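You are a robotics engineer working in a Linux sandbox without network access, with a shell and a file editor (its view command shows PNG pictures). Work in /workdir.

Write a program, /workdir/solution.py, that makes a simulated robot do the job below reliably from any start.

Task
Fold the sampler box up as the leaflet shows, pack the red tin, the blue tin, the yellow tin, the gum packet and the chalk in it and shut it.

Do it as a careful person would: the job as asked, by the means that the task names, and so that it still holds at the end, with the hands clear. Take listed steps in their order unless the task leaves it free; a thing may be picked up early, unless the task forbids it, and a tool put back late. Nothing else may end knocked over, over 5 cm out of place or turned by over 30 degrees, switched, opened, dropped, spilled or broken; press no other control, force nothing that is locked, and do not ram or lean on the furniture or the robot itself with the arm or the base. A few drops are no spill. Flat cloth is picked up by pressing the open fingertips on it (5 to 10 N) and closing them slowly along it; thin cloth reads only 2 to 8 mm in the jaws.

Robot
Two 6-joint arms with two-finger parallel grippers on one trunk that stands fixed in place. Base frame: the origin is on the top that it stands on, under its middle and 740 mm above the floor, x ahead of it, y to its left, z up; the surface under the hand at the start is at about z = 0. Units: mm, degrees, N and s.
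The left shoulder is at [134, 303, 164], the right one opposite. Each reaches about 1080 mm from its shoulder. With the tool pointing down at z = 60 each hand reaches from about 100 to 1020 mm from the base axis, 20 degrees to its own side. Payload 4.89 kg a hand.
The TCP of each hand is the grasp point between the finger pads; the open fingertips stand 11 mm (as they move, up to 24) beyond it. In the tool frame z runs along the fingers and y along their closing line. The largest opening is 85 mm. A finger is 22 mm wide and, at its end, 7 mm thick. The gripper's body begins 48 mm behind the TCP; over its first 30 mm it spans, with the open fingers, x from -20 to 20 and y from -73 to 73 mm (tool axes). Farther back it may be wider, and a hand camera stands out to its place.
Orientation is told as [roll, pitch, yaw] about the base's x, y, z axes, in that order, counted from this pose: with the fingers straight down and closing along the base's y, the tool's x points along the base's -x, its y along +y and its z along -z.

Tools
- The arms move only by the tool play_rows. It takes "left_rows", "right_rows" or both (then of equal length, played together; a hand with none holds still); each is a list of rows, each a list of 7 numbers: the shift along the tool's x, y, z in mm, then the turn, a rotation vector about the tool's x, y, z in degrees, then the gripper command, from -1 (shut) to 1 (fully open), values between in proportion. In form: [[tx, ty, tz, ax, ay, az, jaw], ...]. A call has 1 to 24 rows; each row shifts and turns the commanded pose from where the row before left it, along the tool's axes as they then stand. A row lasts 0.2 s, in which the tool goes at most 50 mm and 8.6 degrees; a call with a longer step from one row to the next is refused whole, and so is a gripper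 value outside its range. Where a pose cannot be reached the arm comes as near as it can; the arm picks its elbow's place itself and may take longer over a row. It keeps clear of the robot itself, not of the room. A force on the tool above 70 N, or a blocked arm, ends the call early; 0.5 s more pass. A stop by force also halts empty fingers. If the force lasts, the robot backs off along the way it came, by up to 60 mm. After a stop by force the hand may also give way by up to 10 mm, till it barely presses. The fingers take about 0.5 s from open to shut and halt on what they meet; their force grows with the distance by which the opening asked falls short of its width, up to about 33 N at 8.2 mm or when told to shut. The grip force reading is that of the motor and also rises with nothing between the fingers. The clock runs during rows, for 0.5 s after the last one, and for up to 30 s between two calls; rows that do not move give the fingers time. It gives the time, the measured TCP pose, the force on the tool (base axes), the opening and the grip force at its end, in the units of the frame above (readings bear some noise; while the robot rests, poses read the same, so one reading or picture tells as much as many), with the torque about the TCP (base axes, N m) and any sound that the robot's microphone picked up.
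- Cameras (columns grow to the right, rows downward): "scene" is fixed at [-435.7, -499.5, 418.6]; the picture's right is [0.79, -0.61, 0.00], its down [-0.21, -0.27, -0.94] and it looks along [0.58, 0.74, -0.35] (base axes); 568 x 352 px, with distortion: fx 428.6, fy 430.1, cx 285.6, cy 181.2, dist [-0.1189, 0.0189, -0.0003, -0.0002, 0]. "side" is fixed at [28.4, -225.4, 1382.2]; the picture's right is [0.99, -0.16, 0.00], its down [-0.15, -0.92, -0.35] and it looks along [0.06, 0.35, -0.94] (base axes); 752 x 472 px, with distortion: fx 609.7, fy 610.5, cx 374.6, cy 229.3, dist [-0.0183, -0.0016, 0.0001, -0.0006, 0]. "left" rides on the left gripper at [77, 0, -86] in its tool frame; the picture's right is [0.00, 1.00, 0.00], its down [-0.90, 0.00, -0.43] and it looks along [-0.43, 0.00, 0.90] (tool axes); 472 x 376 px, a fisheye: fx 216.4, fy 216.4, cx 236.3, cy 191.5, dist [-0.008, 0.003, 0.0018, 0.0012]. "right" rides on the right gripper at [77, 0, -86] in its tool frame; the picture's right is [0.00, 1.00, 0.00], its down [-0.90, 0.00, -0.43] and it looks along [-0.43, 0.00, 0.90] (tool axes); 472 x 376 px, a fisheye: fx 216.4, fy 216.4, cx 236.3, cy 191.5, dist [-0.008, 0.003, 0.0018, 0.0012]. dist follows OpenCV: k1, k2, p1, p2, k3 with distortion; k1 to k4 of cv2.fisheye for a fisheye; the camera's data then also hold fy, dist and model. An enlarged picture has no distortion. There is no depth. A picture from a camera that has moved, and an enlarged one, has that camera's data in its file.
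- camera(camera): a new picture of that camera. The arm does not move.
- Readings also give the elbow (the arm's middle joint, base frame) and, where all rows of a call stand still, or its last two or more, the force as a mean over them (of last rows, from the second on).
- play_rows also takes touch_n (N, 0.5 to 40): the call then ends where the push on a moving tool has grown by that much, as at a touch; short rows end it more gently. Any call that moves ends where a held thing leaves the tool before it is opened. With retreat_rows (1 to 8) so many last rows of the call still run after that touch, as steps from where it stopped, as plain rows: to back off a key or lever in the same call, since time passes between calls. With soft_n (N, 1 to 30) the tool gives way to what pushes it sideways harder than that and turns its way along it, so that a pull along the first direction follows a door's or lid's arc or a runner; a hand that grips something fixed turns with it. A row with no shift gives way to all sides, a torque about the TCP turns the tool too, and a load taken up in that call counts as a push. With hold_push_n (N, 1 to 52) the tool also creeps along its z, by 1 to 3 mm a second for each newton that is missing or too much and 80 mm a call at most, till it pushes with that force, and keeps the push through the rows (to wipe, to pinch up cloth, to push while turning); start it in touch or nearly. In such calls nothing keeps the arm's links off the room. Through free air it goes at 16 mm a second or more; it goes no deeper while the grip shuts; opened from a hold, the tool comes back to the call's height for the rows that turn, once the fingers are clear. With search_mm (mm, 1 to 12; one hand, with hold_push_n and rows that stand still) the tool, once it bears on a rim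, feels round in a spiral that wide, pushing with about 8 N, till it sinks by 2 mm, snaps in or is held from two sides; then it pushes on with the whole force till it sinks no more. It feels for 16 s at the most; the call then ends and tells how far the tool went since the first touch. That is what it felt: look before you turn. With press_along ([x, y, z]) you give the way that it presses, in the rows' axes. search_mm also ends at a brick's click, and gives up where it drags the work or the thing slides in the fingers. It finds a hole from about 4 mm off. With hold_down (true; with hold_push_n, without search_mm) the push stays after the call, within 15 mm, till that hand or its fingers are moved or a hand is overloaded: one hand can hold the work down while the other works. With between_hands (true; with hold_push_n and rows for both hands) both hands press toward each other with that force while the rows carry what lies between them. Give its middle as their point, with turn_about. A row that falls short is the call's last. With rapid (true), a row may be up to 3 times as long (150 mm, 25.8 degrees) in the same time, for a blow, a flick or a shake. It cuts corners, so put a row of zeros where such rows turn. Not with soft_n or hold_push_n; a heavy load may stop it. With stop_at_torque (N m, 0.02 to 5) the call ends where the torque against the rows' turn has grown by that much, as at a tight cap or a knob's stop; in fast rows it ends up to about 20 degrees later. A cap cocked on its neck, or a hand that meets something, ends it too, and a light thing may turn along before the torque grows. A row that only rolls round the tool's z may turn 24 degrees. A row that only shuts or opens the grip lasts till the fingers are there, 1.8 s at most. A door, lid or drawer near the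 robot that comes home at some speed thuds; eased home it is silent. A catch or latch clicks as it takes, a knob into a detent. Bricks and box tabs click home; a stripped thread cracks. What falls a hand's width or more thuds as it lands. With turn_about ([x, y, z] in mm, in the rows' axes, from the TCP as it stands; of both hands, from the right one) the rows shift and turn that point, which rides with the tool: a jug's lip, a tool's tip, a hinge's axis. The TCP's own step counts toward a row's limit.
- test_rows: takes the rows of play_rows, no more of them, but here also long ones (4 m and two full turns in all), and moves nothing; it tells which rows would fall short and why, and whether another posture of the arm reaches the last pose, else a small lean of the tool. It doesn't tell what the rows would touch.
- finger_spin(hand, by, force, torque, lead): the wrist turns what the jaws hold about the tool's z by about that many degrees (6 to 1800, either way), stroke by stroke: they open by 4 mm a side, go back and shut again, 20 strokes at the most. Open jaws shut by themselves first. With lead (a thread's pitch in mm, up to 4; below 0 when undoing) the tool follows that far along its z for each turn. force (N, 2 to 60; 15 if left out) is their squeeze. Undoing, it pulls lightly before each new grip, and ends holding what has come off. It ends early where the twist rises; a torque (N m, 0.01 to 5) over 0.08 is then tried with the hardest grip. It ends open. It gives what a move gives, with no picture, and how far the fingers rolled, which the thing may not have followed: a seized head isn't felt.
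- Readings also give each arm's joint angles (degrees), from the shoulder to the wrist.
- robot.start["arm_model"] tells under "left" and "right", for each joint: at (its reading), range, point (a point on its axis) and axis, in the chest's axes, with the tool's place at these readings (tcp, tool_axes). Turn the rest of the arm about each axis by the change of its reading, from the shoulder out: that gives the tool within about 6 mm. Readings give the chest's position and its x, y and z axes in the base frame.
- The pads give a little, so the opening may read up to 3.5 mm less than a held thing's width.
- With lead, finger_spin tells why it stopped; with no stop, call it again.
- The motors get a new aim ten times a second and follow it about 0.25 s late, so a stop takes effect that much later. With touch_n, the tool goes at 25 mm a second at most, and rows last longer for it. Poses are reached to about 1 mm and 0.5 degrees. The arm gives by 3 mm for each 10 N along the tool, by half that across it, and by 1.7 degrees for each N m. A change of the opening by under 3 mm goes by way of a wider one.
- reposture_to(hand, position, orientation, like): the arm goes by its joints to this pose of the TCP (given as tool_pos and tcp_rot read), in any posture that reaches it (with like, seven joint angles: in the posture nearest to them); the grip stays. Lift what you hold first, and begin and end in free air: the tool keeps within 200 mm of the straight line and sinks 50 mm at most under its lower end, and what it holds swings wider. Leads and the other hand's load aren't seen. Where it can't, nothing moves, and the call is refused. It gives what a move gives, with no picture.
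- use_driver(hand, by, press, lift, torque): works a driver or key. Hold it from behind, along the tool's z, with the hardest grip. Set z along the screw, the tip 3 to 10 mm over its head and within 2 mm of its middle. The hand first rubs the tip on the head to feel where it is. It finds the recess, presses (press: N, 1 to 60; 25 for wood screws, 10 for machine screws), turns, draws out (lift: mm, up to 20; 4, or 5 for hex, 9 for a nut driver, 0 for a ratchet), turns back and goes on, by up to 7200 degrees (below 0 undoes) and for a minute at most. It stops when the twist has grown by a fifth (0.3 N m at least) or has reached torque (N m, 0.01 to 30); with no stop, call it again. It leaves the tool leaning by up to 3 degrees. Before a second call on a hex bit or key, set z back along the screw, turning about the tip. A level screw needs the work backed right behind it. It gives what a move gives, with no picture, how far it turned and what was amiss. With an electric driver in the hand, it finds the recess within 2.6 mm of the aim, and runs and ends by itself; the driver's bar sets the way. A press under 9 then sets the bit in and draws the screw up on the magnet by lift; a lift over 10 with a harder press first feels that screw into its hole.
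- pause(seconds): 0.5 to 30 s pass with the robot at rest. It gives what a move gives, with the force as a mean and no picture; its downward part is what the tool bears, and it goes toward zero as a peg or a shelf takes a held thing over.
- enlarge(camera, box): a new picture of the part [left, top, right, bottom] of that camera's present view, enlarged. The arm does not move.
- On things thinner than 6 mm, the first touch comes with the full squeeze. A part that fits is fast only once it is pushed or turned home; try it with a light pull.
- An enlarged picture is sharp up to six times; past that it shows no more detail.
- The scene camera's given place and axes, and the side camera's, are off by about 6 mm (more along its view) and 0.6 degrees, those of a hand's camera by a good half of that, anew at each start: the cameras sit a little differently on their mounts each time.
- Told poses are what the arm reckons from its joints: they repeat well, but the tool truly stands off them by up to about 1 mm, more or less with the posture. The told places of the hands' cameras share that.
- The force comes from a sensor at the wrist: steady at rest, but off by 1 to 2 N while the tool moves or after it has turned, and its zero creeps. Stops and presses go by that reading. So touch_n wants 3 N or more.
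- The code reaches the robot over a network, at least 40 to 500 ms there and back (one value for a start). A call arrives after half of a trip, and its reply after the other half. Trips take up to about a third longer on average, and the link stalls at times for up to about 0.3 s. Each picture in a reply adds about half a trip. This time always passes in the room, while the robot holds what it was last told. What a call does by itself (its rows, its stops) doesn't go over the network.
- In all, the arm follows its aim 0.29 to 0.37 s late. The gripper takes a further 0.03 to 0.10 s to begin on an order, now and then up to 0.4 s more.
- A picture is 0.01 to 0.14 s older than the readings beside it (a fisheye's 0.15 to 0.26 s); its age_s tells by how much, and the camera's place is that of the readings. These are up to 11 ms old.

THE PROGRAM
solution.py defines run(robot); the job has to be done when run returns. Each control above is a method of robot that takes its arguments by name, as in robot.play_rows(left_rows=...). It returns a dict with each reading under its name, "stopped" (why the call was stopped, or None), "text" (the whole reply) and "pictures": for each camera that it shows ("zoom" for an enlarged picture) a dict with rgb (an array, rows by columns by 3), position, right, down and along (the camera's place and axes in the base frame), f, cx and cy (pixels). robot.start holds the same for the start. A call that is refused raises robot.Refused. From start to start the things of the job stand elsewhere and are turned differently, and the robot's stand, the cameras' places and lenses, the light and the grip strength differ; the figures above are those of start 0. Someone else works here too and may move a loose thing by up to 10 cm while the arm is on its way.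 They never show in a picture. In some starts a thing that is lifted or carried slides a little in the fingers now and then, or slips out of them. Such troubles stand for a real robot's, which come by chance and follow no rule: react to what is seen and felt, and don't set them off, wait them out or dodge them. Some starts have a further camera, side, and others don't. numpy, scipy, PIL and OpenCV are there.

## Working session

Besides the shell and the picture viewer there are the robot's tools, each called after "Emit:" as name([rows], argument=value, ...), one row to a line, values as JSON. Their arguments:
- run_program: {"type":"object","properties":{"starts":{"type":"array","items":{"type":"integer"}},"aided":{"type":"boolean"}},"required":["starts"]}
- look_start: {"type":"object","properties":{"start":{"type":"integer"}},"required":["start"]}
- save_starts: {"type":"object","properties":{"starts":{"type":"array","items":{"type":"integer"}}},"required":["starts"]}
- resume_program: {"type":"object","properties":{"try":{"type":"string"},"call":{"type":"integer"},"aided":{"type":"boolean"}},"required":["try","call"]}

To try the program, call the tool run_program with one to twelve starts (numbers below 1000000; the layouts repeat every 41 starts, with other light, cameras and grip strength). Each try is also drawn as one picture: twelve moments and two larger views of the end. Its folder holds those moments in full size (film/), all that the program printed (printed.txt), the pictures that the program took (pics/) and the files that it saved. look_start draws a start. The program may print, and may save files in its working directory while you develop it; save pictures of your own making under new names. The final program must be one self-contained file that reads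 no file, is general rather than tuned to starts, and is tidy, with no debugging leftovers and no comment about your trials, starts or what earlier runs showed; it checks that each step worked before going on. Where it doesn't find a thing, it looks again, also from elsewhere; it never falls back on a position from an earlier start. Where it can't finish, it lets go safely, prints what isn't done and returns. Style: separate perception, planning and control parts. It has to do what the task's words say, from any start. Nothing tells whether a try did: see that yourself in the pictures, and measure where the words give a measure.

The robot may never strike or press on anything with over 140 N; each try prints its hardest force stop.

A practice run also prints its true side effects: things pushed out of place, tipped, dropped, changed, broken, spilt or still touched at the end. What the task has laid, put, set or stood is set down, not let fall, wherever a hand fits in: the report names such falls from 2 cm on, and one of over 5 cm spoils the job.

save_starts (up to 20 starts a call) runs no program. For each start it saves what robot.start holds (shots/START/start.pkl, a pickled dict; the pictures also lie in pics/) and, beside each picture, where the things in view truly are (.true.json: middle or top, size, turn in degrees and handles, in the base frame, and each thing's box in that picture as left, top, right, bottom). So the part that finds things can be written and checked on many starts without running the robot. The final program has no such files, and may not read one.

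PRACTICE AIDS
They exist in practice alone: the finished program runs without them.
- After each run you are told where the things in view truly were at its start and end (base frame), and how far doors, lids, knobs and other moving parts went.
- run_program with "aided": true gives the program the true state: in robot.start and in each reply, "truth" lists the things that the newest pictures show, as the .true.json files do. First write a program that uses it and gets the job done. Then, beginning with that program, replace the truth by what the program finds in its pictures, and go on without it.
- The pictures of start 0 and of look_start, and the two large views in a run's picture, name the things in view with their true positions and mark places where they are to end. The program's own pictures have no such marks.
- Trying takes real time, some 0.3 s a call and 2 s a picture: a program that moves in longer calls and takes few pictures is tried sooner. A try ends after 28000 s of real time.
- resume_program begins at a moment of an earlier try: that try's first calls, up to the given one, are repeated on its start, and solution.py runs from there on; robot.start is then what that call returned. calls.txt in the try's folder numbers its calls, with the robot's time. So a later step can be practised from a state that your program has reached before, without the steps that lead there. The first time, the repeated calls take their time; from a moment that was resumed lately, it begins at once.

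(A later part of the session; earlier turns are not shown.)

```bash
cd /workdir && cat src/e_job.py src/main.py
```

```text
# ----------------------------------------------------------------------------
# The job
# ----------------------------------------------------------------------------

TRIES = 4
# Card springs back: for each kind of crease, how far it is bent, where it then rests, and the rests that will do.
Fold = namedtuple("Fold", "bent rest least most")
FOLDS = {"side": Fold(148, 82, 72, 100), "ear": Fold(152, 86, 70, 115), "wing": Fold(105, 52, 44, 100),
         "flap": Fold(171, 97, 93, 115)}
ROLLED = {"front": 89.5, "top": 91, "inner": 88.5, ("side", 1): 89, ("side", -1): 89, ("ear", 1, 1): 90, ("ear", -1, 1): 90}
RAISED = {"back": 46, "lid": 17}
TUCKED = {"back": 90, "lid": 58, ("wing", 1): 88, ("wing", -1): 88, ("ear", 1, -1): 90, ("ear", -1, -1): 90}
SHUT = {"lid": 89, "flap": 93}
LATCHING_PLACE, CLOSING_PLACE = Place(95, 165, -108), Place(105, 205, -8)


def every(ranges):
    """All combinations of these ranges of crease angles."""
    return [dict(zip(ranges, angles)) for angles in itertools.product(*ranges.values())]


class Job:
    """The steps of the leaflet. Each is looked at once it is done, and tried again if it has not worked."""

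    def __init__(self, robot):
        self.arms = Arms(robot)
        self.eyes = Eyes(self.arms)
        self.box = self.edge = self.doubted = None
        self.things, self.slots = {}, {}
        self.busy = {}

    # Looking

    def believe(self, place=None, angles=()):
        self.box = Box(place or self.box.place, {**self.box.angles, **dict(angles)})
        tall = [name for name, ring in corners(self.box.angles).items() if ring[:, 2].max() > 60]
        self.arms.hurdles = self.box.place.point(skeleton(self.box.angles, tall)) if tall else None

    def survey(self, trials=()):
        self.let_go()
        self.arms.bring(**STANDBY)
        self.believe(*relocate(self.box, self.eyes.look(), self.edge, trials))

    def glance(self):
        """Just before the hands go down the box must still be in its place. A survey overrules a glance."""
        confirmed = self.doubted and self.doubted.offset(self.box.place) < 3
        if not confirmed and has_moved(self.box, self.eyes.look()):
            self.doubted = self.box.place
            raise Trouble("the box has been moved")

    def find_blank(self):
        """Find the blank, and use its known outline to measure how the cameras sit on the hands."""
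        self.arms.together({hand: [risen(self.arms.aim[hand])] for hand in HANDS})
        self.arms.bring(**STANDBY)
        views = self.eyes.look()
        self.edge = table_edge(views)
        between_hands = (STANDBY["left"].p + STANDBY["right"].p) / 2
        box = search_place(Box(Place(*between_hands[:2], 0), {}), views, self.edge, 200, 60)
        box = fit_outline(box, views, reaches=(18, 10))[0]
        for hand in HANDS:
            for pose in viewpoints(hand, box.place.point([0, 0, 0])):
                self.arms.bring(**{**ASIDE, hand: pose})
                views += self.eyes.look([hand])
        self.box, marks = fit_outline(box, views, reaches=(12, 6, 3, 2), calibrate=True)
        if marks < 200:
            raise Trouble("the blank is not to be seen")
        self.eyes.mounts = {view.hand: view.mount for view in views}

    def look_for(self, names):
        """Look from one place after another, first where they were last seen, until these things are found."""
        missing = list(names)
        known = [self.things[name].foot for name in names if name in self.things]
        for pose in lookouts(known, self.box.place):
            self.arms.bring(right=pose)
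            view, = self.eyes.look(["right"])
            for name in list(missing):
                sighting = find_thing(view, THINGS[name], self.box.place)
                if sighting:
                    self.things[name] = sighting
                    missing.remove(name)
            if not missing:
                return
        raise Trouble("not found: " + ", ".join(missing))

    def find_things(self):
        self.look_for(THINGS)
        self.slots = slots_for(self.things)

    def feet(self):
        """Where the things stand that are not packed."""
        return [sighting.foot for sighting in self.things.values() if sighting.foot[2] != CARD]

    # What the steps share

    def until(self, done, act, check):
        """Act and check until a thing is done."""
        for _ in range(TRIES):
            if done():
                return
            try:
                act()
            except Trouble as trouble:
                print("Trying again:", trouble)
            check()
        if not done():
            raise Trouble("it has not worked in several tries")

    def let_go(self, *hands):
        """Take the hands off the box and up, the last one to touch it first. `busy` tells how far their jaws must open."""
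        for hand in hands or list(self.busy)[::-1]:
            gap, up = self.busy.pop(hand), Z
            if gap:
                self.arms.jaws(hand, gap)
                up = self.arms.aim[hand].R[:, 2] / self.arms.aim[hand].R[2, 2]
            self.arms.shift(hand, 12 * up, 4)
            self.arms.shift(hand, max(HOVER + 25 - self.arms.aim[hand].p[2], 15) * up, 20)

    def set_to_work(self, hand, strokes, holds, newtons):
        """Hold the box down with the other hand and bring this one to the start of a stroke, which is given."""
        arms, place, holder = self.arms, self.box.place, OTHER[hand]
        holds = clear_of_walls(self.box, holder, holds)
        _, i, j = roomiest(place, hand, strokes, holds)
        stroke, (above, touch) = ([place.pose(pose) for pose in poses] for poses in (strokes[i], holds[j]))
        arms.bring(**{holder: above, hand: stroke[0]})
        self.glance()
        self.busy = {holder: 0, hand: 0}
        arms.approach(holder, shifted(touch, 6 * Z))
        if not arms.press(holder, -Z, newtons, 35):
            raise Trouble("the holding hand met nothing")
        return stroke

    # Moving the box

    def move_box(self, goal, slack=9):
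        self.until(lambda: self.box.place.offset(goal) < slack, lambda: self.carry(goal), self.survey)

    def carry(self, goal):
        """Slide the box by a wall that stands."""
        arms = self.arms
        route = [self.box.place] + box_route(self.box, goal, self.feet())
        ways = [[shifted(route[0].pose(grip), 55 * Z)] + [place.pose(grip) for place in route]
                for grip in (front_grips() if self.box.angles.get("front", 0) > 80 else side_grips())]
        way = best_alone(ways)
        arms.bring(left=ASIDE["left"], right=way[0])
        self.glance()
        self.busy["right"] = way[0].gap
        arms.approach("right", way[1])
        arms.jaws("right", 0)
        if not 1 < arms.measured("right").gap < 13:
            raise Trouble("the wall is not in the jaws")
        arms.follow("right", [pose._replace(gap=0) for pose in way[2:]], 12, 4)
        self.believe(goal)

    def drag(self, goal):
        """Slide the flat blank under two fingertips."""
        arms, place = self.arms, self.box.place
        by = 1.35 * np.array([goal.x - place.x, goal.y - place.y, 0])
        ways = [[shifted(touch, HOVER * Z), shifted(touch, 6 * Z), shifted(touch, by)]
                for touch in map(place.pose, dragging_touches())]
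        above, near, _ = best_alone(ways)
        arms.bring(left=ASIDE["left"], right=above)
        self.glance()
        self.busy["right"] = 0
        arms.approach("right", near)
        arms.press("right", -Z, 14, 20)
        arms.shift("right", by, 8)
        self.believe(goal)

    # Folding

    def fold(self, name, act):
        fold = FOLDS[name if name in FOLDS else name[0]]

        def bend():
            act(fold.bent)
            self.believe(angles={name: fold.rest})

        self.until(lambda: fold.least <= self.box.angles.get(name, 0) <= fold.most, bend,
                   lambda: self.survey(every({name: range(-88 * (name[0] == "ear"), 121, 4)})))

    def lift_panel(self, hand, crease, stroke, flat):
        """Go a lifting stroke. A flat panel's edge is first felt for, and the stroke shifted to it."""
        arms, out = self.arms, self.box.place.along(bearing(crease.out))
        arms.approach(hand, shifted(stroke[1], 7 * Z))
        arms.follow(hand, [stroke[1]], 4)
        if flat:
            if not crease.juts:
                arms.press(hand, -Z, 2, 2)
            arms.shift(hand, -5 * out, 4)
            if not arms.press(hand, -out, 15, 13):
                raise Trouble("the panel's edge was not felt")
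            stroke = [shifted(pose, arms.aim[hand].p - stroke[2].p) for pose in stroke]
        arms.follow(hand, stroke[2:], 5, guard=35)
        return stroke

    def fold_over(self, hand, name, crease, bent, tilts, points):
        """Bend a panel over a crease that lies on the table, and keep it there till it takes a set."""
        start = max(self.box.angles.get(name, 0), 0)
        strokes = lifting_strokes(crease, start * (start > 6), bent, tilts)
        stroke = self.lift_panel(hand, crease, self.set_to_work(hand, strokes, holds_at(points), 42), start <= 6)
        self.arms.wait(5)
        self.arms.follow(hand, stroke[:len(stroke) // 2:-2], 12)
        self.arms.shift(hand, 8 * self.box.place.along(bearing(crease.out)))

    def fold_side(self, side, bent):
        if side > 0:
            def goal():
                return place_for_first_side(self.box.place, self.edge, self.feet())
            self.until(lambda: self.box.place.offset(goal()) < 12, lambda: self.drag(goal()), self.survey)
        else:
            self.move_box(Place(max(10, self.edge + 70), 180, -8))
        points = [(-side * u, v) for u in (15, 30) for v in (-30, -12)]
        self.fold_over("right" if side > 0 else "left", ("side", side), SIDES[side], bent, (0, 15 * side), points)

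    def turn_front_out(self):
        self.move_box(place_for_front(self.edge, self.feet()))

    def fold_ear(self, side, end, bent):
        self.turn_front_out()
        hand = "right" if end > 0 else "left"
        strokes = ear_strokes(side, end, self.box.angles.get(("ear", side, end), 0), bent)
        stroke = self.set_to_work(hand, strokes, holds_at([(-15 * side, -15 * end)], (0, 15, 30)), 20)
        self.arms.approach(hand, stroke[1])
        self.arms.follow(hand, stroke[2:], 10)
        self.arms.wait(5)
        self.arms.follow(hand, stroke[:9:-1], 14)

    def fold_sides_and_ears(self):
        for side in (1, -1):
            self.fold(("side", side), lambda bent: self.fold_side(side, bent))
        for side, end in ((1, 1), (-1, 1), (-1, -1), (1, -1)):
            self.fold(("ear", side, end), lambda bent: self.fold_ear(side, end, bent))

    def roll_front(self):
        """Raise the front wall, roll the inner wall over the ears and pinch the two flat."""
        arms, (place, angles) = self.arms, self.box
        front, roll = angles.get("front", 0), angles.get("top", 0) + angles.get("inner", 0)
        straddle = straddling_stroke()
        if front > 80:
            straddle = straddle[2:]
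            self.set_to_work("right", [[shifted(straddle[0], 40 * Z)] + straddle], front_holds(), 42)
        else:
            stroke = self.set_to_work("right", [front_stroke(front * (front > 3), roll)], front_holds(), 42)
            self.lift_panel("right", FRONT, stroke, front <= 3)
        self.busy["right"] = 40
        arms.follow("right", map(place.pose, straddle), 3, 6, guard=35)
        for _ in range(TRIES):
            if arms.measured("right").gap > 11:
                arms.follow("right", map(place.pose, easing_stroke()), 2)
        if not 6 < arms.measured("right").gap <= 11:
            raise Trouble("the front wall is not pinched flat")

    def latch_front(self):
        """While one hand keeps the rolled wall flat, the other presses on it till its tabs click into the floor."""
        arms = self.arms
        self.turn_front_out()
        self.roll_front()
        self.let_go("left")
        arms.bring(steady=True, left=STANDBY["left"])
        self.believe(angles=ROLLED)
        arms.follow("right", [place.pose(PINCH) for place in box_route(self.box, LATCHING_PLACE, self.feet())], 12, 4)
        self.believe(LATCHING_PLACE)
        presses = latching_presses()
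        above, touch = map(LATCHING_PLACE.pose, presses[roomiest(LATCHING_PLACE, "right", [[PINCH]], presses)[2]])
        arms.bring(steady=True, left=above)
        self.busy["left"] = 0
        arms.approach("left", shifted(touch, 8 * Z))
        arms.press("left", -Z, 25, 30)
        arms.jaws("right", 7)
        for newtons in (38, 52):
            if "click" not in arms.sounds:
                arms.press("left", -Z, newtons, 15)
        if "click" not in arms.sounds:
            raise Trouble("the tabs have not clicked")
        arms.jaws("right", 24)
        arms.press("left", -Z, 45, 15)
        arms.wait(3)
        self.let_go()
        arms.bring(right=ASIDE["right"])

    def lock_front(self):
        trials = ([ROLLED] + every({"front": range(0, 57, 4), "top": [0], "inner": [0]})
                  + every({"front": (48, 52), "top": range(20, 57, 9), "inner": range(8, 73, 13)}))
        self.arms.sounds = ""
        self.until(lambda: "click" in self.arms.sounds and self.box.angles.get("front", 0) > 80, self.latch_front,
                   lambda: self.survey(trials))

    def turn_lid_out(self):
        self.move_box(Place(self.edge + 203, 205, -92), 7)

    def fold_wing(self, side, bent):
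        self.turn_lid_out()
        points = [(side * u, v) for v in (-188, -175) for u in (10, -20)]
        self.fold_over("left", ("wing", side), WINGS[side], bent, (0, -20, 20, -35, 35), points)

    def fold_flap(self, bent):
        self.turn_lid_out()
        self.fold_over("left", "flap", FLAP, bent, (0,), [(0, -173)])

    def raise_lid(self):
        self.turn_lid_out()
        stroke = self.set_to_work("left", raising_strokes(), raising_holds(), 20)
        self.arms.follow("left", stroke[1:3], 25)
        self.arms.follow("left", stroke[3:], 10)
        self.arms.wait(15)
        self.arms.follow("left", stroke[:10:-1], 20)
        self.arms.shift("left", self.box.place.along([0, -40, 40]))
        self.believe(angles=RAISED)

    def survey_lid(self):
        self.survey(every({"back": range(34, 59, 4), "lid": range(5, 30, 4)}) + every({"back": range(0, 33, 4), "lid": [0]}))

    def crease_lid(self):
        for side in (1, -1):
            self.fold(("wing", side), lambda bent: self.fold_wing(side, bent))
        self.fold("flap", self.fold_flap)
        self.until(lambda: self.box.angles.get("back", 0) > 33, self.raise_lid, self.survey_lid)

    # Packing

    def hover_over(self, name):
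        """Bring the open jaws over a thing, with a fresh look at it from there. Gives the stroke that packs it."""
        kind = THINGS[name]
        for _ in range(TRIES):
            stroke = packing_stroke(kind, self.things[name], self.slots[name], self.box.place)
            self.arms.bring(left=ASIDE["left"], right=stroke[1]._replace(gap=kind.width + 20))
            sighting = find_thing(*self.eyes.look(["right"]), kind, self.box.place)
            if sighting is None:
                raise Trouble(f"the {name} is no longer there")
            moved, self.things[name] = np.linalg.norm(sighting.foot - self.things[name].foot), sighting
            if moved < 2.5:
                break
        return stroke

    def put_in(self, name):
        arms, kind = self.arms, THINGS[name]
        self.move_box(Place(max(self.edge + 203, 110), 205, -92), 25)
        take, above, *_, over, put = (pose._replace(gap=0) for pose in self.hover_over(name))
        self.busy["right"] = kind.width + 8
        arms.approach("right", take._replace(gap=kind.width + 20))
        arms.jaws("right", 0)
        for pose in (take, above, over):
            arms.follow("right", [pose], 25)
            if abs(arms.measured("right").gap - kind.width) > 5:
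                raise Trouble(f"the {name} is not in the jaws")
        if arms.lower("right", put) > 8:
            arms.follow("right", [over, above], 25)
            arms.lower("right", take)
            raise Trouble(f"the {name} did not go down into its place")
        self.things[name] = Sighting(self.box.place.point([*self.slots[name], CARD]), self.box.place.yaw)

    def pack(self, name):
        def packed():
            return np.linalg.norm(self.box.place.local(self.things[name].foot)[:2] - self.slots[name]) < 9

        def check():
            self.survey()
            self.look_for([name])

        self.until(packed, lambda: self.put_in(name), check)

    def check_packing(self):
        self.look_for(THINGS)
        for name in THINGS:
            self.pack(name)

    # Shutting

    def tuck(self):
        """Both hands press the wings in and take the lid down by them, till they are inside the side walls."""
        arms = self.arms
        self.move_box(CLOSING_PLACE)
        self.survey_lid()
        (place, angles), strokes = self.box, {}
        for hand, side in MIRROR.items():
            ways = tucking_strokes(side, angles["back"], angles["lid"], angles["wing", side])
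            strokes[hand] = [place.pose(pose) for pose in ways[roomiest(place, hand, ways)[1]]]
        arms.bring(**{hand: shifted(stroke[0], 70 * Z) for hand, stroke in strokes.items()})
        self.glance()
        self.busy = dict.fromkeys(HANDS, 0)
        for hand, stroke in strokes.items():
            arms.approach(hand, stroke[0])
        try:
            arms.together({hand: stroke[1:] for hand, stroke in strokes.items()}, 5, guard=20)
            self.believe(angles=TUCKED)
        finally:
            arms.together({hand: [shifted(arms.aim[hand], place.along([25 * side, 0, 5]))]
                           for hand, side in MIRROR.items()}, 8)

    def press_lid(self):
        arms, place = self.arms, self.box.place
        stroke = best_alone([[place.pose(pose) for pose in way] for way in shutting_strokes(self.box.angles["lid"])])
        arms.bring(right=stroke[0])
        self.glance()
        self.busy["right"] = 0
        arms.approach("right", stroke[1])
        arms.follow("right", stroke[2:], 5, guard=14)
        arms.wait(5)
        self.believe(angles=SHUT)

    def shut(self):
        tucked = [{**TUCKED, "lid": lid} for lid in range(40, 93, 2)]
        sprung = every({"back": range(40, 61, 4), "lid": range(12, 41, 4), ("wing", 1): [54], ("wing", -1): [54]})
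        self.until(lambda: self.box.angles["back"] > 80, self.tuck, lambda: self.survey(tucked + sprung))
        self.until(lambda: self.box.angles["lid"] > 86, self.press_lid, lambda: self.survey(tucked))

    def steps(self):
        return ([("find the blank", self.find_blank), ("find the things", self.find_things),
                 ("fold up the sides and their ears", self.fold_sides_and_ears), ("lock the front wall", self.lock_front),
                 ("crease the lid", self.crease_lid)]
                + [("pack the " + name, lambda name=name: self.pack(name)) for name in THINGS]
                + [("check the packing", self.check_packing), ("shut the lid", self.shut)])


def run(robot):
    job = Job(robot)
    steps = job.steps()
    try:
        while steps:
            steps[0][1]()
            steps.pop(0)
        print("The box is folded, packed and shut.")
    except Trouble as trouble:
        print(f"Gave up: {trouble}. Not done:", "; ".join(what for what, _ in steps))
        try:
            job.let_go()
            job.arms.bring(**STANDBY)
        except Trouble as trouble:
            print("The hands could not be taken clear:", trouble)
TRUTH = 0
FIRST = 0
LAST = 99
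VERBOSE = 0
STATE = None
MAXFAIL = 3
EXP = 1
def exp(j,arms):
    j.find_blank(); j.find_things(); j.believe(Place(110,205,-92)); arms.bring(left=ASIDE['left']); rs=np.random.RandomState(int(j.box.place.x))
    for name,dy,yaw in (('chalk',0,rs.uniform(-40,40)),('gum packet',10,rs.uniform(-25,25))):
        kind=THINGS[name]; take,above,*_=[p._replace(gap=0) for p in j.hover_over(name)]
        arms.approach('right',take._replace(gap=kind.width+20)); arms.jaws('right',0); arms.follow('right',[above],25)
        put=Pose(take.p+[74,dy,-9],turn(Z,yaw)@take.R,0); arms.follow('right',[shifted(put,40*Z)],25); arms.lower('right',put)
        arms.jaws('right',kind.width+10); arms.shift('right',[-20,0,70]); j.things[name]=Sighting(j.things[name].foot+[74,dy,-9],j.things[name].yaw+yaw)
    P=list(lookouts([j.things['chalk'].foot],j.box.place))[:3]
    for name in ('chalk','gum packet'): P.append(packing_stroke(THINGS[name],j.things[name],j.slots[name],Place(110,205,-92))[1]._replace(gap=52))
    for p in P:
        try: arms.bring(right=p)
        except Trouble as t: log(t); continue
        v,=j.eyes.look(['right']); log([bool(find_thing(v,THINGS[n],j.box.place)) for n in ('chalk','gum packet')])

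Job.steps=lambda s:[('exp',lambda:exp(s,s.arms))]
```

```bash
cd /workdir && cat src/c_strokes.py src/d_ctrl.py
```

```text
# ----------------------------------------------------------------------------
# Planning: the strokes that fold the card, in the box's frame
# ----------------------------------------------------------------------------

HOVER = 75
# The end of the shut fingers, in tool axes from the middle of their tips.
FINGER_CORNERS = np.array([[x * HALF_FINGER, y * half, z] for x in (1, -1) for y in (1, -1)
                           for half, z in ((6.5, 0), (12.5, -6))])


class Crease(namedtuple("Crease", "u v out width juts gives", defaults=[False, 0])):
    """A level crease: where it is worked, and its panel's bearing and width.

    The panel may jut over the table's edge, and may give by some way as further creases in it bend.
    """

    def point(self, radius, angle, under=0):
        """A point at `radius` from the crease, `under` behind the middle of the panel raised by `angle`."""
        return (np.array([self.u, self.v, CARD / 2]) + (radius * cos(angle) + under * sin(angle)) * bearing(self.out)
                + (radius * sin(angle) - under * cos(angle)) * Z)


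SIDES = {s: Crease(81.3 * s, -30, 90 - 90 * s, 47.7) for s in (1, -1)}
WINGS = {s: Crease(77.4 * s, -236, 90 - 90 * s, 37.6, True) for s in (1, -1)}
FLAP = Crease(0, -283.1, 270, 37.9, True)
FRONT = Crease(0, 81.8, 90, 100.2, gives=3.5)
BACK = Crease(0, -81.8, 270, 201.3)


def holds_at(points, leans=(0, 15, 30, 40)):
    """Ways to press on the card with the shut fingers: each a pose above it and one in touch."""
    holds = []
    for lean, point, toward, flip in itertools.product(leans, points, range(0, 360, 20), (0, 180)):
        if flip == 0 or lean == 15:
            touch = tip_at([*point, 3], tool_axes(toward + flip, lean, toward), x=bool(lean) * -cos(flip) * HALF_FINGER)
            holds.append([shifted(touch, HOVER * Z), touch])
    return holds


def lifting_course(crease, start, end):
    """Where the edge of a finger goes that bears on a panel's edge, takes it up and pushes it on to `end`."""
    points, drop = [], 6 if crease.juts else min(start / 3, 6)
    for angle in np.linspace(start, end, int((end - start) * crease.width / 230) + 2):
        bite = np.interp(angle, [0, 20, 55, 80], [5.5, 8.5, 9, 11]) + np.interp(angle, [12, 30], [0, crease.gives])
        points.append(crease.point(crease.width - bite, angle, 1.5) - np.interp(angle, [30, 80], [drop + 0.5, 0]) * Z)
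    beside = points[0] + 12 * bearing(crease.out)
    return [beside + (max(HOVER, beside[2] + 30) - beside[2]) * Z, beside] + points


def lifting_strokes(crease, start, end, tilts):
    """The ways to go that course with the side of the shut fingers."""
    strokes = []
    for tilt, flip in itertools.product(tilts, (180, 0)):
        axes = turn(bearing(crease.out), tilt) @ tool_axes(crease.out + flip)
        strokes.append([tip_at(point + 6 * abs(sin(tilt)) * (not crease.juts) * Z, axes, x=cos(flip) * HALF_FINGER)
                        for point in lifting_course(crease, start, end)])
    return strokes


def ear_strokes(side, end, start, angle):
    """The shut fingers sweep an ear round its upright crease, at its foot so that the side wall does not tip."""
    strokes = []
    for lean, aside, flip in itertools.product((15, 22, 30, 8), (15, 30, 0, 45, -15), (0, 180)):
        if flip and lean > 15:
            continue
        toward = end * (90 - side * aside)
        axes, poses = tool_axes(toward + flip, lean, toward), []
        outline = FINGER_CORNERS @ axes.T
        foot = np.array([side * 81.3, end * 78.3, 6 - outline[:, 2].min()])
        for a in np.linspace(min(start, 0) - 25, angle, 19):
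            along, face = np.array([-side * sin(a), end * cos(a), 0]), np.array([side * cos(a), end * sin(a), 0])
            poses.append(tip_at(foot + 41 * along + (1.5 - (outline @ face).min()) * face, axes))
        strokes.append([shifted(poses[0], 65 * Z + 8 * side * X)] + poses)
    return strokes


def on_inner_wall(radius, angle):
    """A point on the outer face of the inner wall, rolled by `angle` over the top of the upright front wall."""
    return np.array([0, 81.8 - 5.9 * sin(angle / 2) - radius * sin(angle) + 1.5 * cos(angle),
                     50.4 + 5.9 * cos(angle / 2) + radius * cos(angle) + 1.5 * sin(angle)])


def front_stroke(front, roll):
    """Raise the front wall and lay the inner wall over: by its edge, or by the wall's face if it is already rolled."""
    if roll > 45:
        points = [FRONT.point(42, angle, 1.5) for angle in np.linspace(front, 90, 12)]
        points = [points[0] + [0, 22, 70], points[0] + 22 * Y] + points
        points += [on_inner_wall(radius, 85) for radius in (-6, 0, 12, 24, 34)]
    else:
        points = lifting_course(FRONT, front, 90)
        points += [on_inner_wall(np.interp(angle, [0, 72], [34, 41]), angle) for angle in range(12, 73, 10)]
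    leans = np.interp(range(-len(points), 0), [-29, -3], [0, 18])
    return [tip_at(point, tool_axes(270, lean, 90), x=-HALF_FINGER) for point, lean in zip(points, leans)]


def front_holds():
    """Pressing on the floor from behind, through the gap between the back ears."""
    touches = [tip_at([0, -48, 8], tool_axes(yaw, 50, 270)) for yaw in (0, 180)]
    return [[shifted(touch, HOVER * Z), touch] for touch in touches]


PINCH = tip_at([45, 78.8, 11], tool_axes(180))


def straddling_stroke():
    """From the end of the front stroke: turn the jaws across the wall, go down over it and pinch it flat.

    The inner finger first slides toward the inner wall's edge. That draws the wall over the ears,
    which keep its top crease high, so that the tabs swing clear of the floor.
    """
    top = on_inner_wall(41, 85)[2]
    course = ((0, 50, top, 0), (0, 50, top, 40), (0, 48, 54, 42), (0, 41, 45, 48), (0, 41, 36, 48), (5, 45, 27, 44),
              (18, 51, 20, 38), (32, 58, 14, 30), (45, 65, 11, 22), (45, 73, 11, 12))
    return ([tip_at([0, 55, top], tool_axes(270))]
            + [tip_at([u, v + gap / 2, z], tool_axes(180), gap) for u, v, z, gap in course] + [PINCH, PINCH])


def easing_stroke():
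    """Push a pinched wall on and up, for tabs that scrape the floor."""
    return [shifted(PINCH, [0, 5, 5]), shifted(PINCH, [0, 6, 14]), shifted(PINCH, 3 * Z)]


def latching_presses():
    """A fingertip on top of the rolled wall: each a pose above it and one in touch."""
    touches = [tip_at([-52, 73, 57], tool_axes(135 + spin, lean, 135)) for lean in (25, 32) for spin in (90, 270)]
    return [[shifted(touch, 45 * Z), touch] for touch in touches]


def dragging_touches():
    return [tip_at([u, 0, CARD], tool_axes(yaw), WIDEST) for u in (40, 70, 100, 115) for yaw in (180, 0)]


def side_grips():
    return [tip_at([82.5, v, 24], tool_axes(yaw, lean, 90), 34)
            for lean in (0, 10, 17, 23, 28) for v in (0, 25, 45) for yaw in (90, 270)]


def front_grips():
    return [tip_at([u, 78.8, 24], tool_axes(yaw), 34) for u in (0, 30, 50) for yaw in (180, 0)]


TIN_SLOTS, PACKET_SLOTS = ((-48, 22), (0, 22), (48, 22)), ((-35, -38), (35, -38))


def slots_for(things):
    """A place in the box for each thing. Those that lie farthest off go where a leaning hand has most room."""
    for_tins, for_packets = iter(TIN_SLOTS), iter(PACKET_SLOTS)
    return {name: next(for_tins if name.endswith("tin") else for_packets)
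            for name in sorted(things, key=lambda name: -things[name].foot[1])}


def packing_strokes(kind, sighting, slot, place):
    """Ways to take a thing and set it in its slot: on it, then from above it to above the slot, and in the slot.

    A hand that leans reaches farther; the thing stays level, for the lean is about the jaws' closing line.
    """
    strokes = []
    turns = (90, 75, 105) if kind.length == kind.width else (wrap(sighting.yaw - 90, 180) + 90,)
    for lean, yaw, flip in itertools.product((0, 10, 20, 30, 38, 45), turns, (0, 180)):
        if 42 * sin(lean) / cos(lean) + 20 / cos(lean) > 76 - slot[0]:
            continue
        grip = tip_at([9 * sin(lean), 0, 4 + HALF_FINGER * sin(lean)], tool_axes(flip, lean, 180), kind.width)
        take = shifted(Place(0, 0, yaw).pose(grip), sighting.foot)
        put = place.pose(shifted(Place(0, 0, 180).pose(grip), [*slot, CARD]))
        above, over = shifted(take, (HOVER - sighting.foot[2]) * Z), shifted(put, (HOVER - CARD) * Z)
        strokes.append([take] + [between(above, over, share) for share in np.linspace(0, 1, 5)] + [put])
    return strokes


def packing_stroke(kind, sighting, slot, place):
    """The best of those ways. A thing that is too far off for its own slot goes by way of the first packet's."""
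    try:
        return best_alone(packing_strokes(kind, sighting, slot, place))
    except Trouble:
        return best_alone(packing_strokes(kind, sighting, PACKET_SLOTS[0], place))


def on_lid(back, lid, along, inward, u=0):
    """A point `along` the lid from its crease and `inward` of it, for these angles of back wall and lid."""
    return np.array([u, -81.8 - 48.8 * cos(back) - along * cos(back + lid) + inward * sin(back + lid),
                     1.5 + 48.8 * sin(back) + along * sin(back + lid) + inward * cos(back + lid)])


def raising_strokes():
    """A slanting finger gets under the lid where it juts over the table's edge, and raises it with the back wall."""
    strokes = []
    for last, toward in itertools.product((35, 45, 55), (270, 285, 300)):
        course = [(BACK.point(176, a), np.interp(a, [0, 90], [60, last])) for a in range(-12, 91, 6)]
        course += [(on_lid(90, a, 127, -1.5), last) for a in range(6, 37, 6)]
        poses = [tip_at(point, tool_axes(toward, lean, toward), x=HALF_FINGER) for point, lean in course]
        strokes.append([shifted(poses[0], 130 * Z - 50 * Y), shifted(poses[0], -50 * Y)] + poses)
    return strokes


def raising_holds():
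    """Pressing on the floor so far forward that the flap does not meet the hand."""
    touch = tip_at([0, 36, CARD], tool_axes(270, 28, 90), x=HALF_FINGER)
    return [[shifted(touch, HOVER * Z), touch]]


def tucking_angles(back, lid):
    """Angles of back wall and lid until the wings are well inside.

    The lid's crease is bent from the outset, for then the push goes down and the box does not slide.
    """
    knots = np.array([(back, lid), (back + 4, 36), (70, 37), (90, 38), (90, 54), (90, 69)])
    return np.vstack([knots[0]] + [np.linspace(a, b, 4)[1:] for a, b in zip(knots, knots[1:])])


def tucking_strokes(side, back, lid, wing):
    """The long edge of a fingertip bears on a wing's edge, presses it in past square and takes the lid down by it."""
    def beside(fold, off):
        return on_lid(back, lid, 108, 37.6 * sin(fold) - 12, side * (78.9 + 37.6 * cos(fold) + off))

    course = [beside(wing, 10)] + [beside(fold, 0) for fold in np.linspace(wing, 90, 4)]
    course += [on_lid(*angles, 108, 25, side * 73) for angles in tucking_angles(back, lid)]
    strokes = []
    for lean, pitch, spin in itertools.product((50, 58, 44), (-10, 5, -25), (90, 270)):
        axes = turn(-X, pitch) @ turn(Y, side * lean) @ tool_axes(spin)
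        outline = FINGER_CORNERS @ axes.T
        lead = outline[(side * outline[:, 0] + 0.1 * outline[:, 1]).argmin()]
        strokes.append([tip_at(point - lead, axes) for point in course])
    return strokes


def shutting_strokes(lid):
    """A fingertip on top of the lid takes it down from this angle."""
    course = [on_lid(90, angle, 118, -1.5, 10) for angle in np.linspace(lid - 8, 92.7, 14)]
    return [[tip_at(point, tool_axes(yaw, 15, 0), x=-cos(yaw) * HALF_FINGER) for point in [course[0] + 50 * Z] + course]
            for yaw in (0, 180)]


# ----------------------------------------------------------------------------
# Control
# ----------------------------------------------------------------------------

class Arms:
    """Moves the hands along poses in the base frame and keeps track of what they were told."""

    def __init__(self, robot):
        self.robot = robot
        self.reading = robot.start
        self.aim = {hand: self.measured(hand) for hand in HANDS}
        self.tare = {hand: np.zeros(3) for hand in HANDS}
        self.hurdles = None
        self.sounds = ""

    def call(self, control, **arguments):
        try:
            reply = getattr(self.robot, control)(**arguments)
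        except self.robot.Refused as refusal:
            raise Trouble(f"{control} was refused: {refusal}")
        self.reading = {**self.reading, **reply}
        self.sounds += str(reply.get("heard") or "")
        return reply

    def measured(self, hand):
        axes = Rotation.from_euler("xyz", self.reading[hand + "_tcp_rot"], degrees=True).as_matrix() @ FINGERS_DOWN
        return Pose(np.array(self.reading[hand + "_tool_pos"], float), axes,
                    min(self.reading[hand + "_finger_gap"], WIDEST))

    def force(self, hand):
        return np.array(self.reading[hand + "_ft_force"]) - self.tare[hand]

    def rebase(self, hand):
        self.aim[hand] = self.measured(hand)._replace(gap=self.aim[hand].gap)

    def rows(self, stations, step, swing):
        """Yield (a row for each hand, their poses after it, the number of stations passed)."""
        here = dict(self.aim)
        for done, goals in enumerate(stations):
            moves = {hand: np.r_[goal.p - here[hand].p,
                                 Rotation.from_matrix(here[hand].R.T @ goal.R).as_rotvec(degrees=True),
                                 goal.gap - here[hand].gap] for hand, goal in goals.items()}
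            count = 1 + int(max(max(np.linalg.norm(m[:3]) / step, np.linalg.norm(m[3:6]) / swing) for m in moves.values()))
            for i in range(count):
                row = {}
                for hand, move in moves.items():
                    (p, axes, gap), part = here[hand], move / count
                    row[hand] = np.r_[axes.T @ part[:3], part[3:6], np.clip(2 * (gap + part[6]) / WIDEST - 1, -1, 1)].tolist()
                    here[hand] = Pose(p + part[:3], axes @ turn(part[3:6], 1), gap + part[6])
                yield row, dict(here), done + (i == count - 1)

    def together(self, courses, step=46, swing=8.4, guard=None):
        """Take the hands through their poses side by side, `step` mm and `swing` degrees a row at the most.

        With `guard` the move is given up where the push grows by that much.
        """
        stations = [dict(zip(courses, poses)) for poses in zip(*courses.values())]
        while stations:
            rows, passed, done = zip(*itertools.islice(self.rows(stations, step, swing), 24))
            self.call("play_rows", **{hand + "_rows": [row[hand] for row in rows] for hand in courses},
                      **({"touch_n": guard} if guard else {}))
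            off = [max(np.linalg.norm(self.measured(hand).p - poses[hand].p) for hand in courses) for poses in passed]
            stopped = self.reading["stopped"] or (off[-1] > 25 and "the aim was not reached")
            if not stopped:
                self.aim, stations = passed[-1], stations[done[-1]:]
                continue
            for hand in courses:
                self.rebase(hand)
            if "left the tool" not in stopped:
                raise Trouble("a move was stopped: " + stopped)
            stations = stations[done[np.argmin(off)]:]

    def follow(self, hand, poses, step=46, swing=8.4, guard=None):
        self.together({hand: poses}, step, swing, guard)

    def approach(self, hand, pose):
        """Go warily to a pose just short of touch, take out what is left of the way, and zero the force there."""
        self.follow(hand, [pose], 20, guard=12)
        for _ in range(3):
            if np.linalg.norm(self.measured(hand).p - pose.p) < 0.4:
                break
            self.rebase(hand)
            self.follow(hand, [pose])
        self.wait(0.5)
        self.tare[hand] = np.array(self.reading[hand + "_ft_force"])

    def shift(self, hand, by, step=46):
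        self.follow(hand, [shifted(self.aim[hand], by)], step)

    def jaws(self, hand, gap):
        self.follow(hand, [self.aim[hand]._replace(gap=gap)] * 2)

    def wait(self, seconds):
        self.call("pause", seconds=seconds)

    def press(self, hand, direction, newtons, reach):
        """Advance until the hand pushes with that force. Tells whether it did within `reach`."""
        gone = 0
        while gone < reach:
            missing = newtons + self.force(hand) @ direction
            if missing < 0.15 * newtons:
                return True
            stride = np.clip(missing / 4.5, 0.7, 7)
            self.shift(hand, direction * stride, 3)
            gone += stride
        return False

    def lower(self, hand, pose):
        """Lower what the hand holds until it stands. Tells how far above the pose that was."""
        try:
            self.follow(hand, [shifted(pose, -Z)], 4, guard=5)
        except Trouble:
            self.rebase(hand)
        return self.measured(hand).p[2] - pose.p[2]

    def ways(self, goals, steady):
        """A free way for one hand after the other. Unless `steady`, a hand in the way may step aside first."""
        plans = [[(hand, goals[hand]) for hand in order] for order in itertools.permutations(goals)]
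        for refuge, hand in itertools.product(() if steady else (STANDBY, ASIDE), HANDS):
            plans.append([(hand, refuge[hand]._replace(gap=self.aim[hand].gap))]
                         + [(h, goals[h]) for h in (OTHER[hand], hand) if h in goals])
        for apart, plan in itertools.product((28, 18, 8), plans):
            at, ways = dict(self.aim), []
            for hand, goal in plan:
                way = free_way(hand, at[hand], goal, at[OTHER[hand]], apart, self.hurdles)
                if way is None:
                    break
                at[hand] = goal
                ways.append((hand, way))
            else:
                return ways
        raise Trouble("there is no free way for the hands")

    def bring(self, steady=False, **goals):
        """Take the hands through free air to their goals. A move that falls short is planned anew from there."""
        for last_try in (False, False, True):
            ways = self.ways(goals, steady)
            try:
                for hand, way in ways:
                    self.rebase(hand)
                    self.follow(hand, way)
                return
            except Trouble:
                if last_try or self.reading["stopped"]:
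                    raise


class Eyes:
    """Takes pictures with the hands' cameras and keeps what is known of their mounts."""

    def __init__(self, arms):
        self.arms = arms
        self.mounts = {hand: np.zeros(6) for hand in HANDS}

    def look(self, hands=HANDS):
        self.arms.wait(0.5)
        poses = {hand: self.arms.measured(hand) for hand in HANDS}
        bodies = {hand: links(hand, joints(hand, pose), pose.gap)[1] for hand, pose in poses.items()}
        return [View(hand, self.arms.call("camera", camera=hand)["pictures"][hand], self.mounts[hand],
                     (np.vstack([bodies[hand][:-1], bodies[OTHER[hand]], MAST]),
                      np.r_[LINK_RADIUS[:-1], LINK_RADIUS, MAST_RADIUS])) for hand in hands]
```

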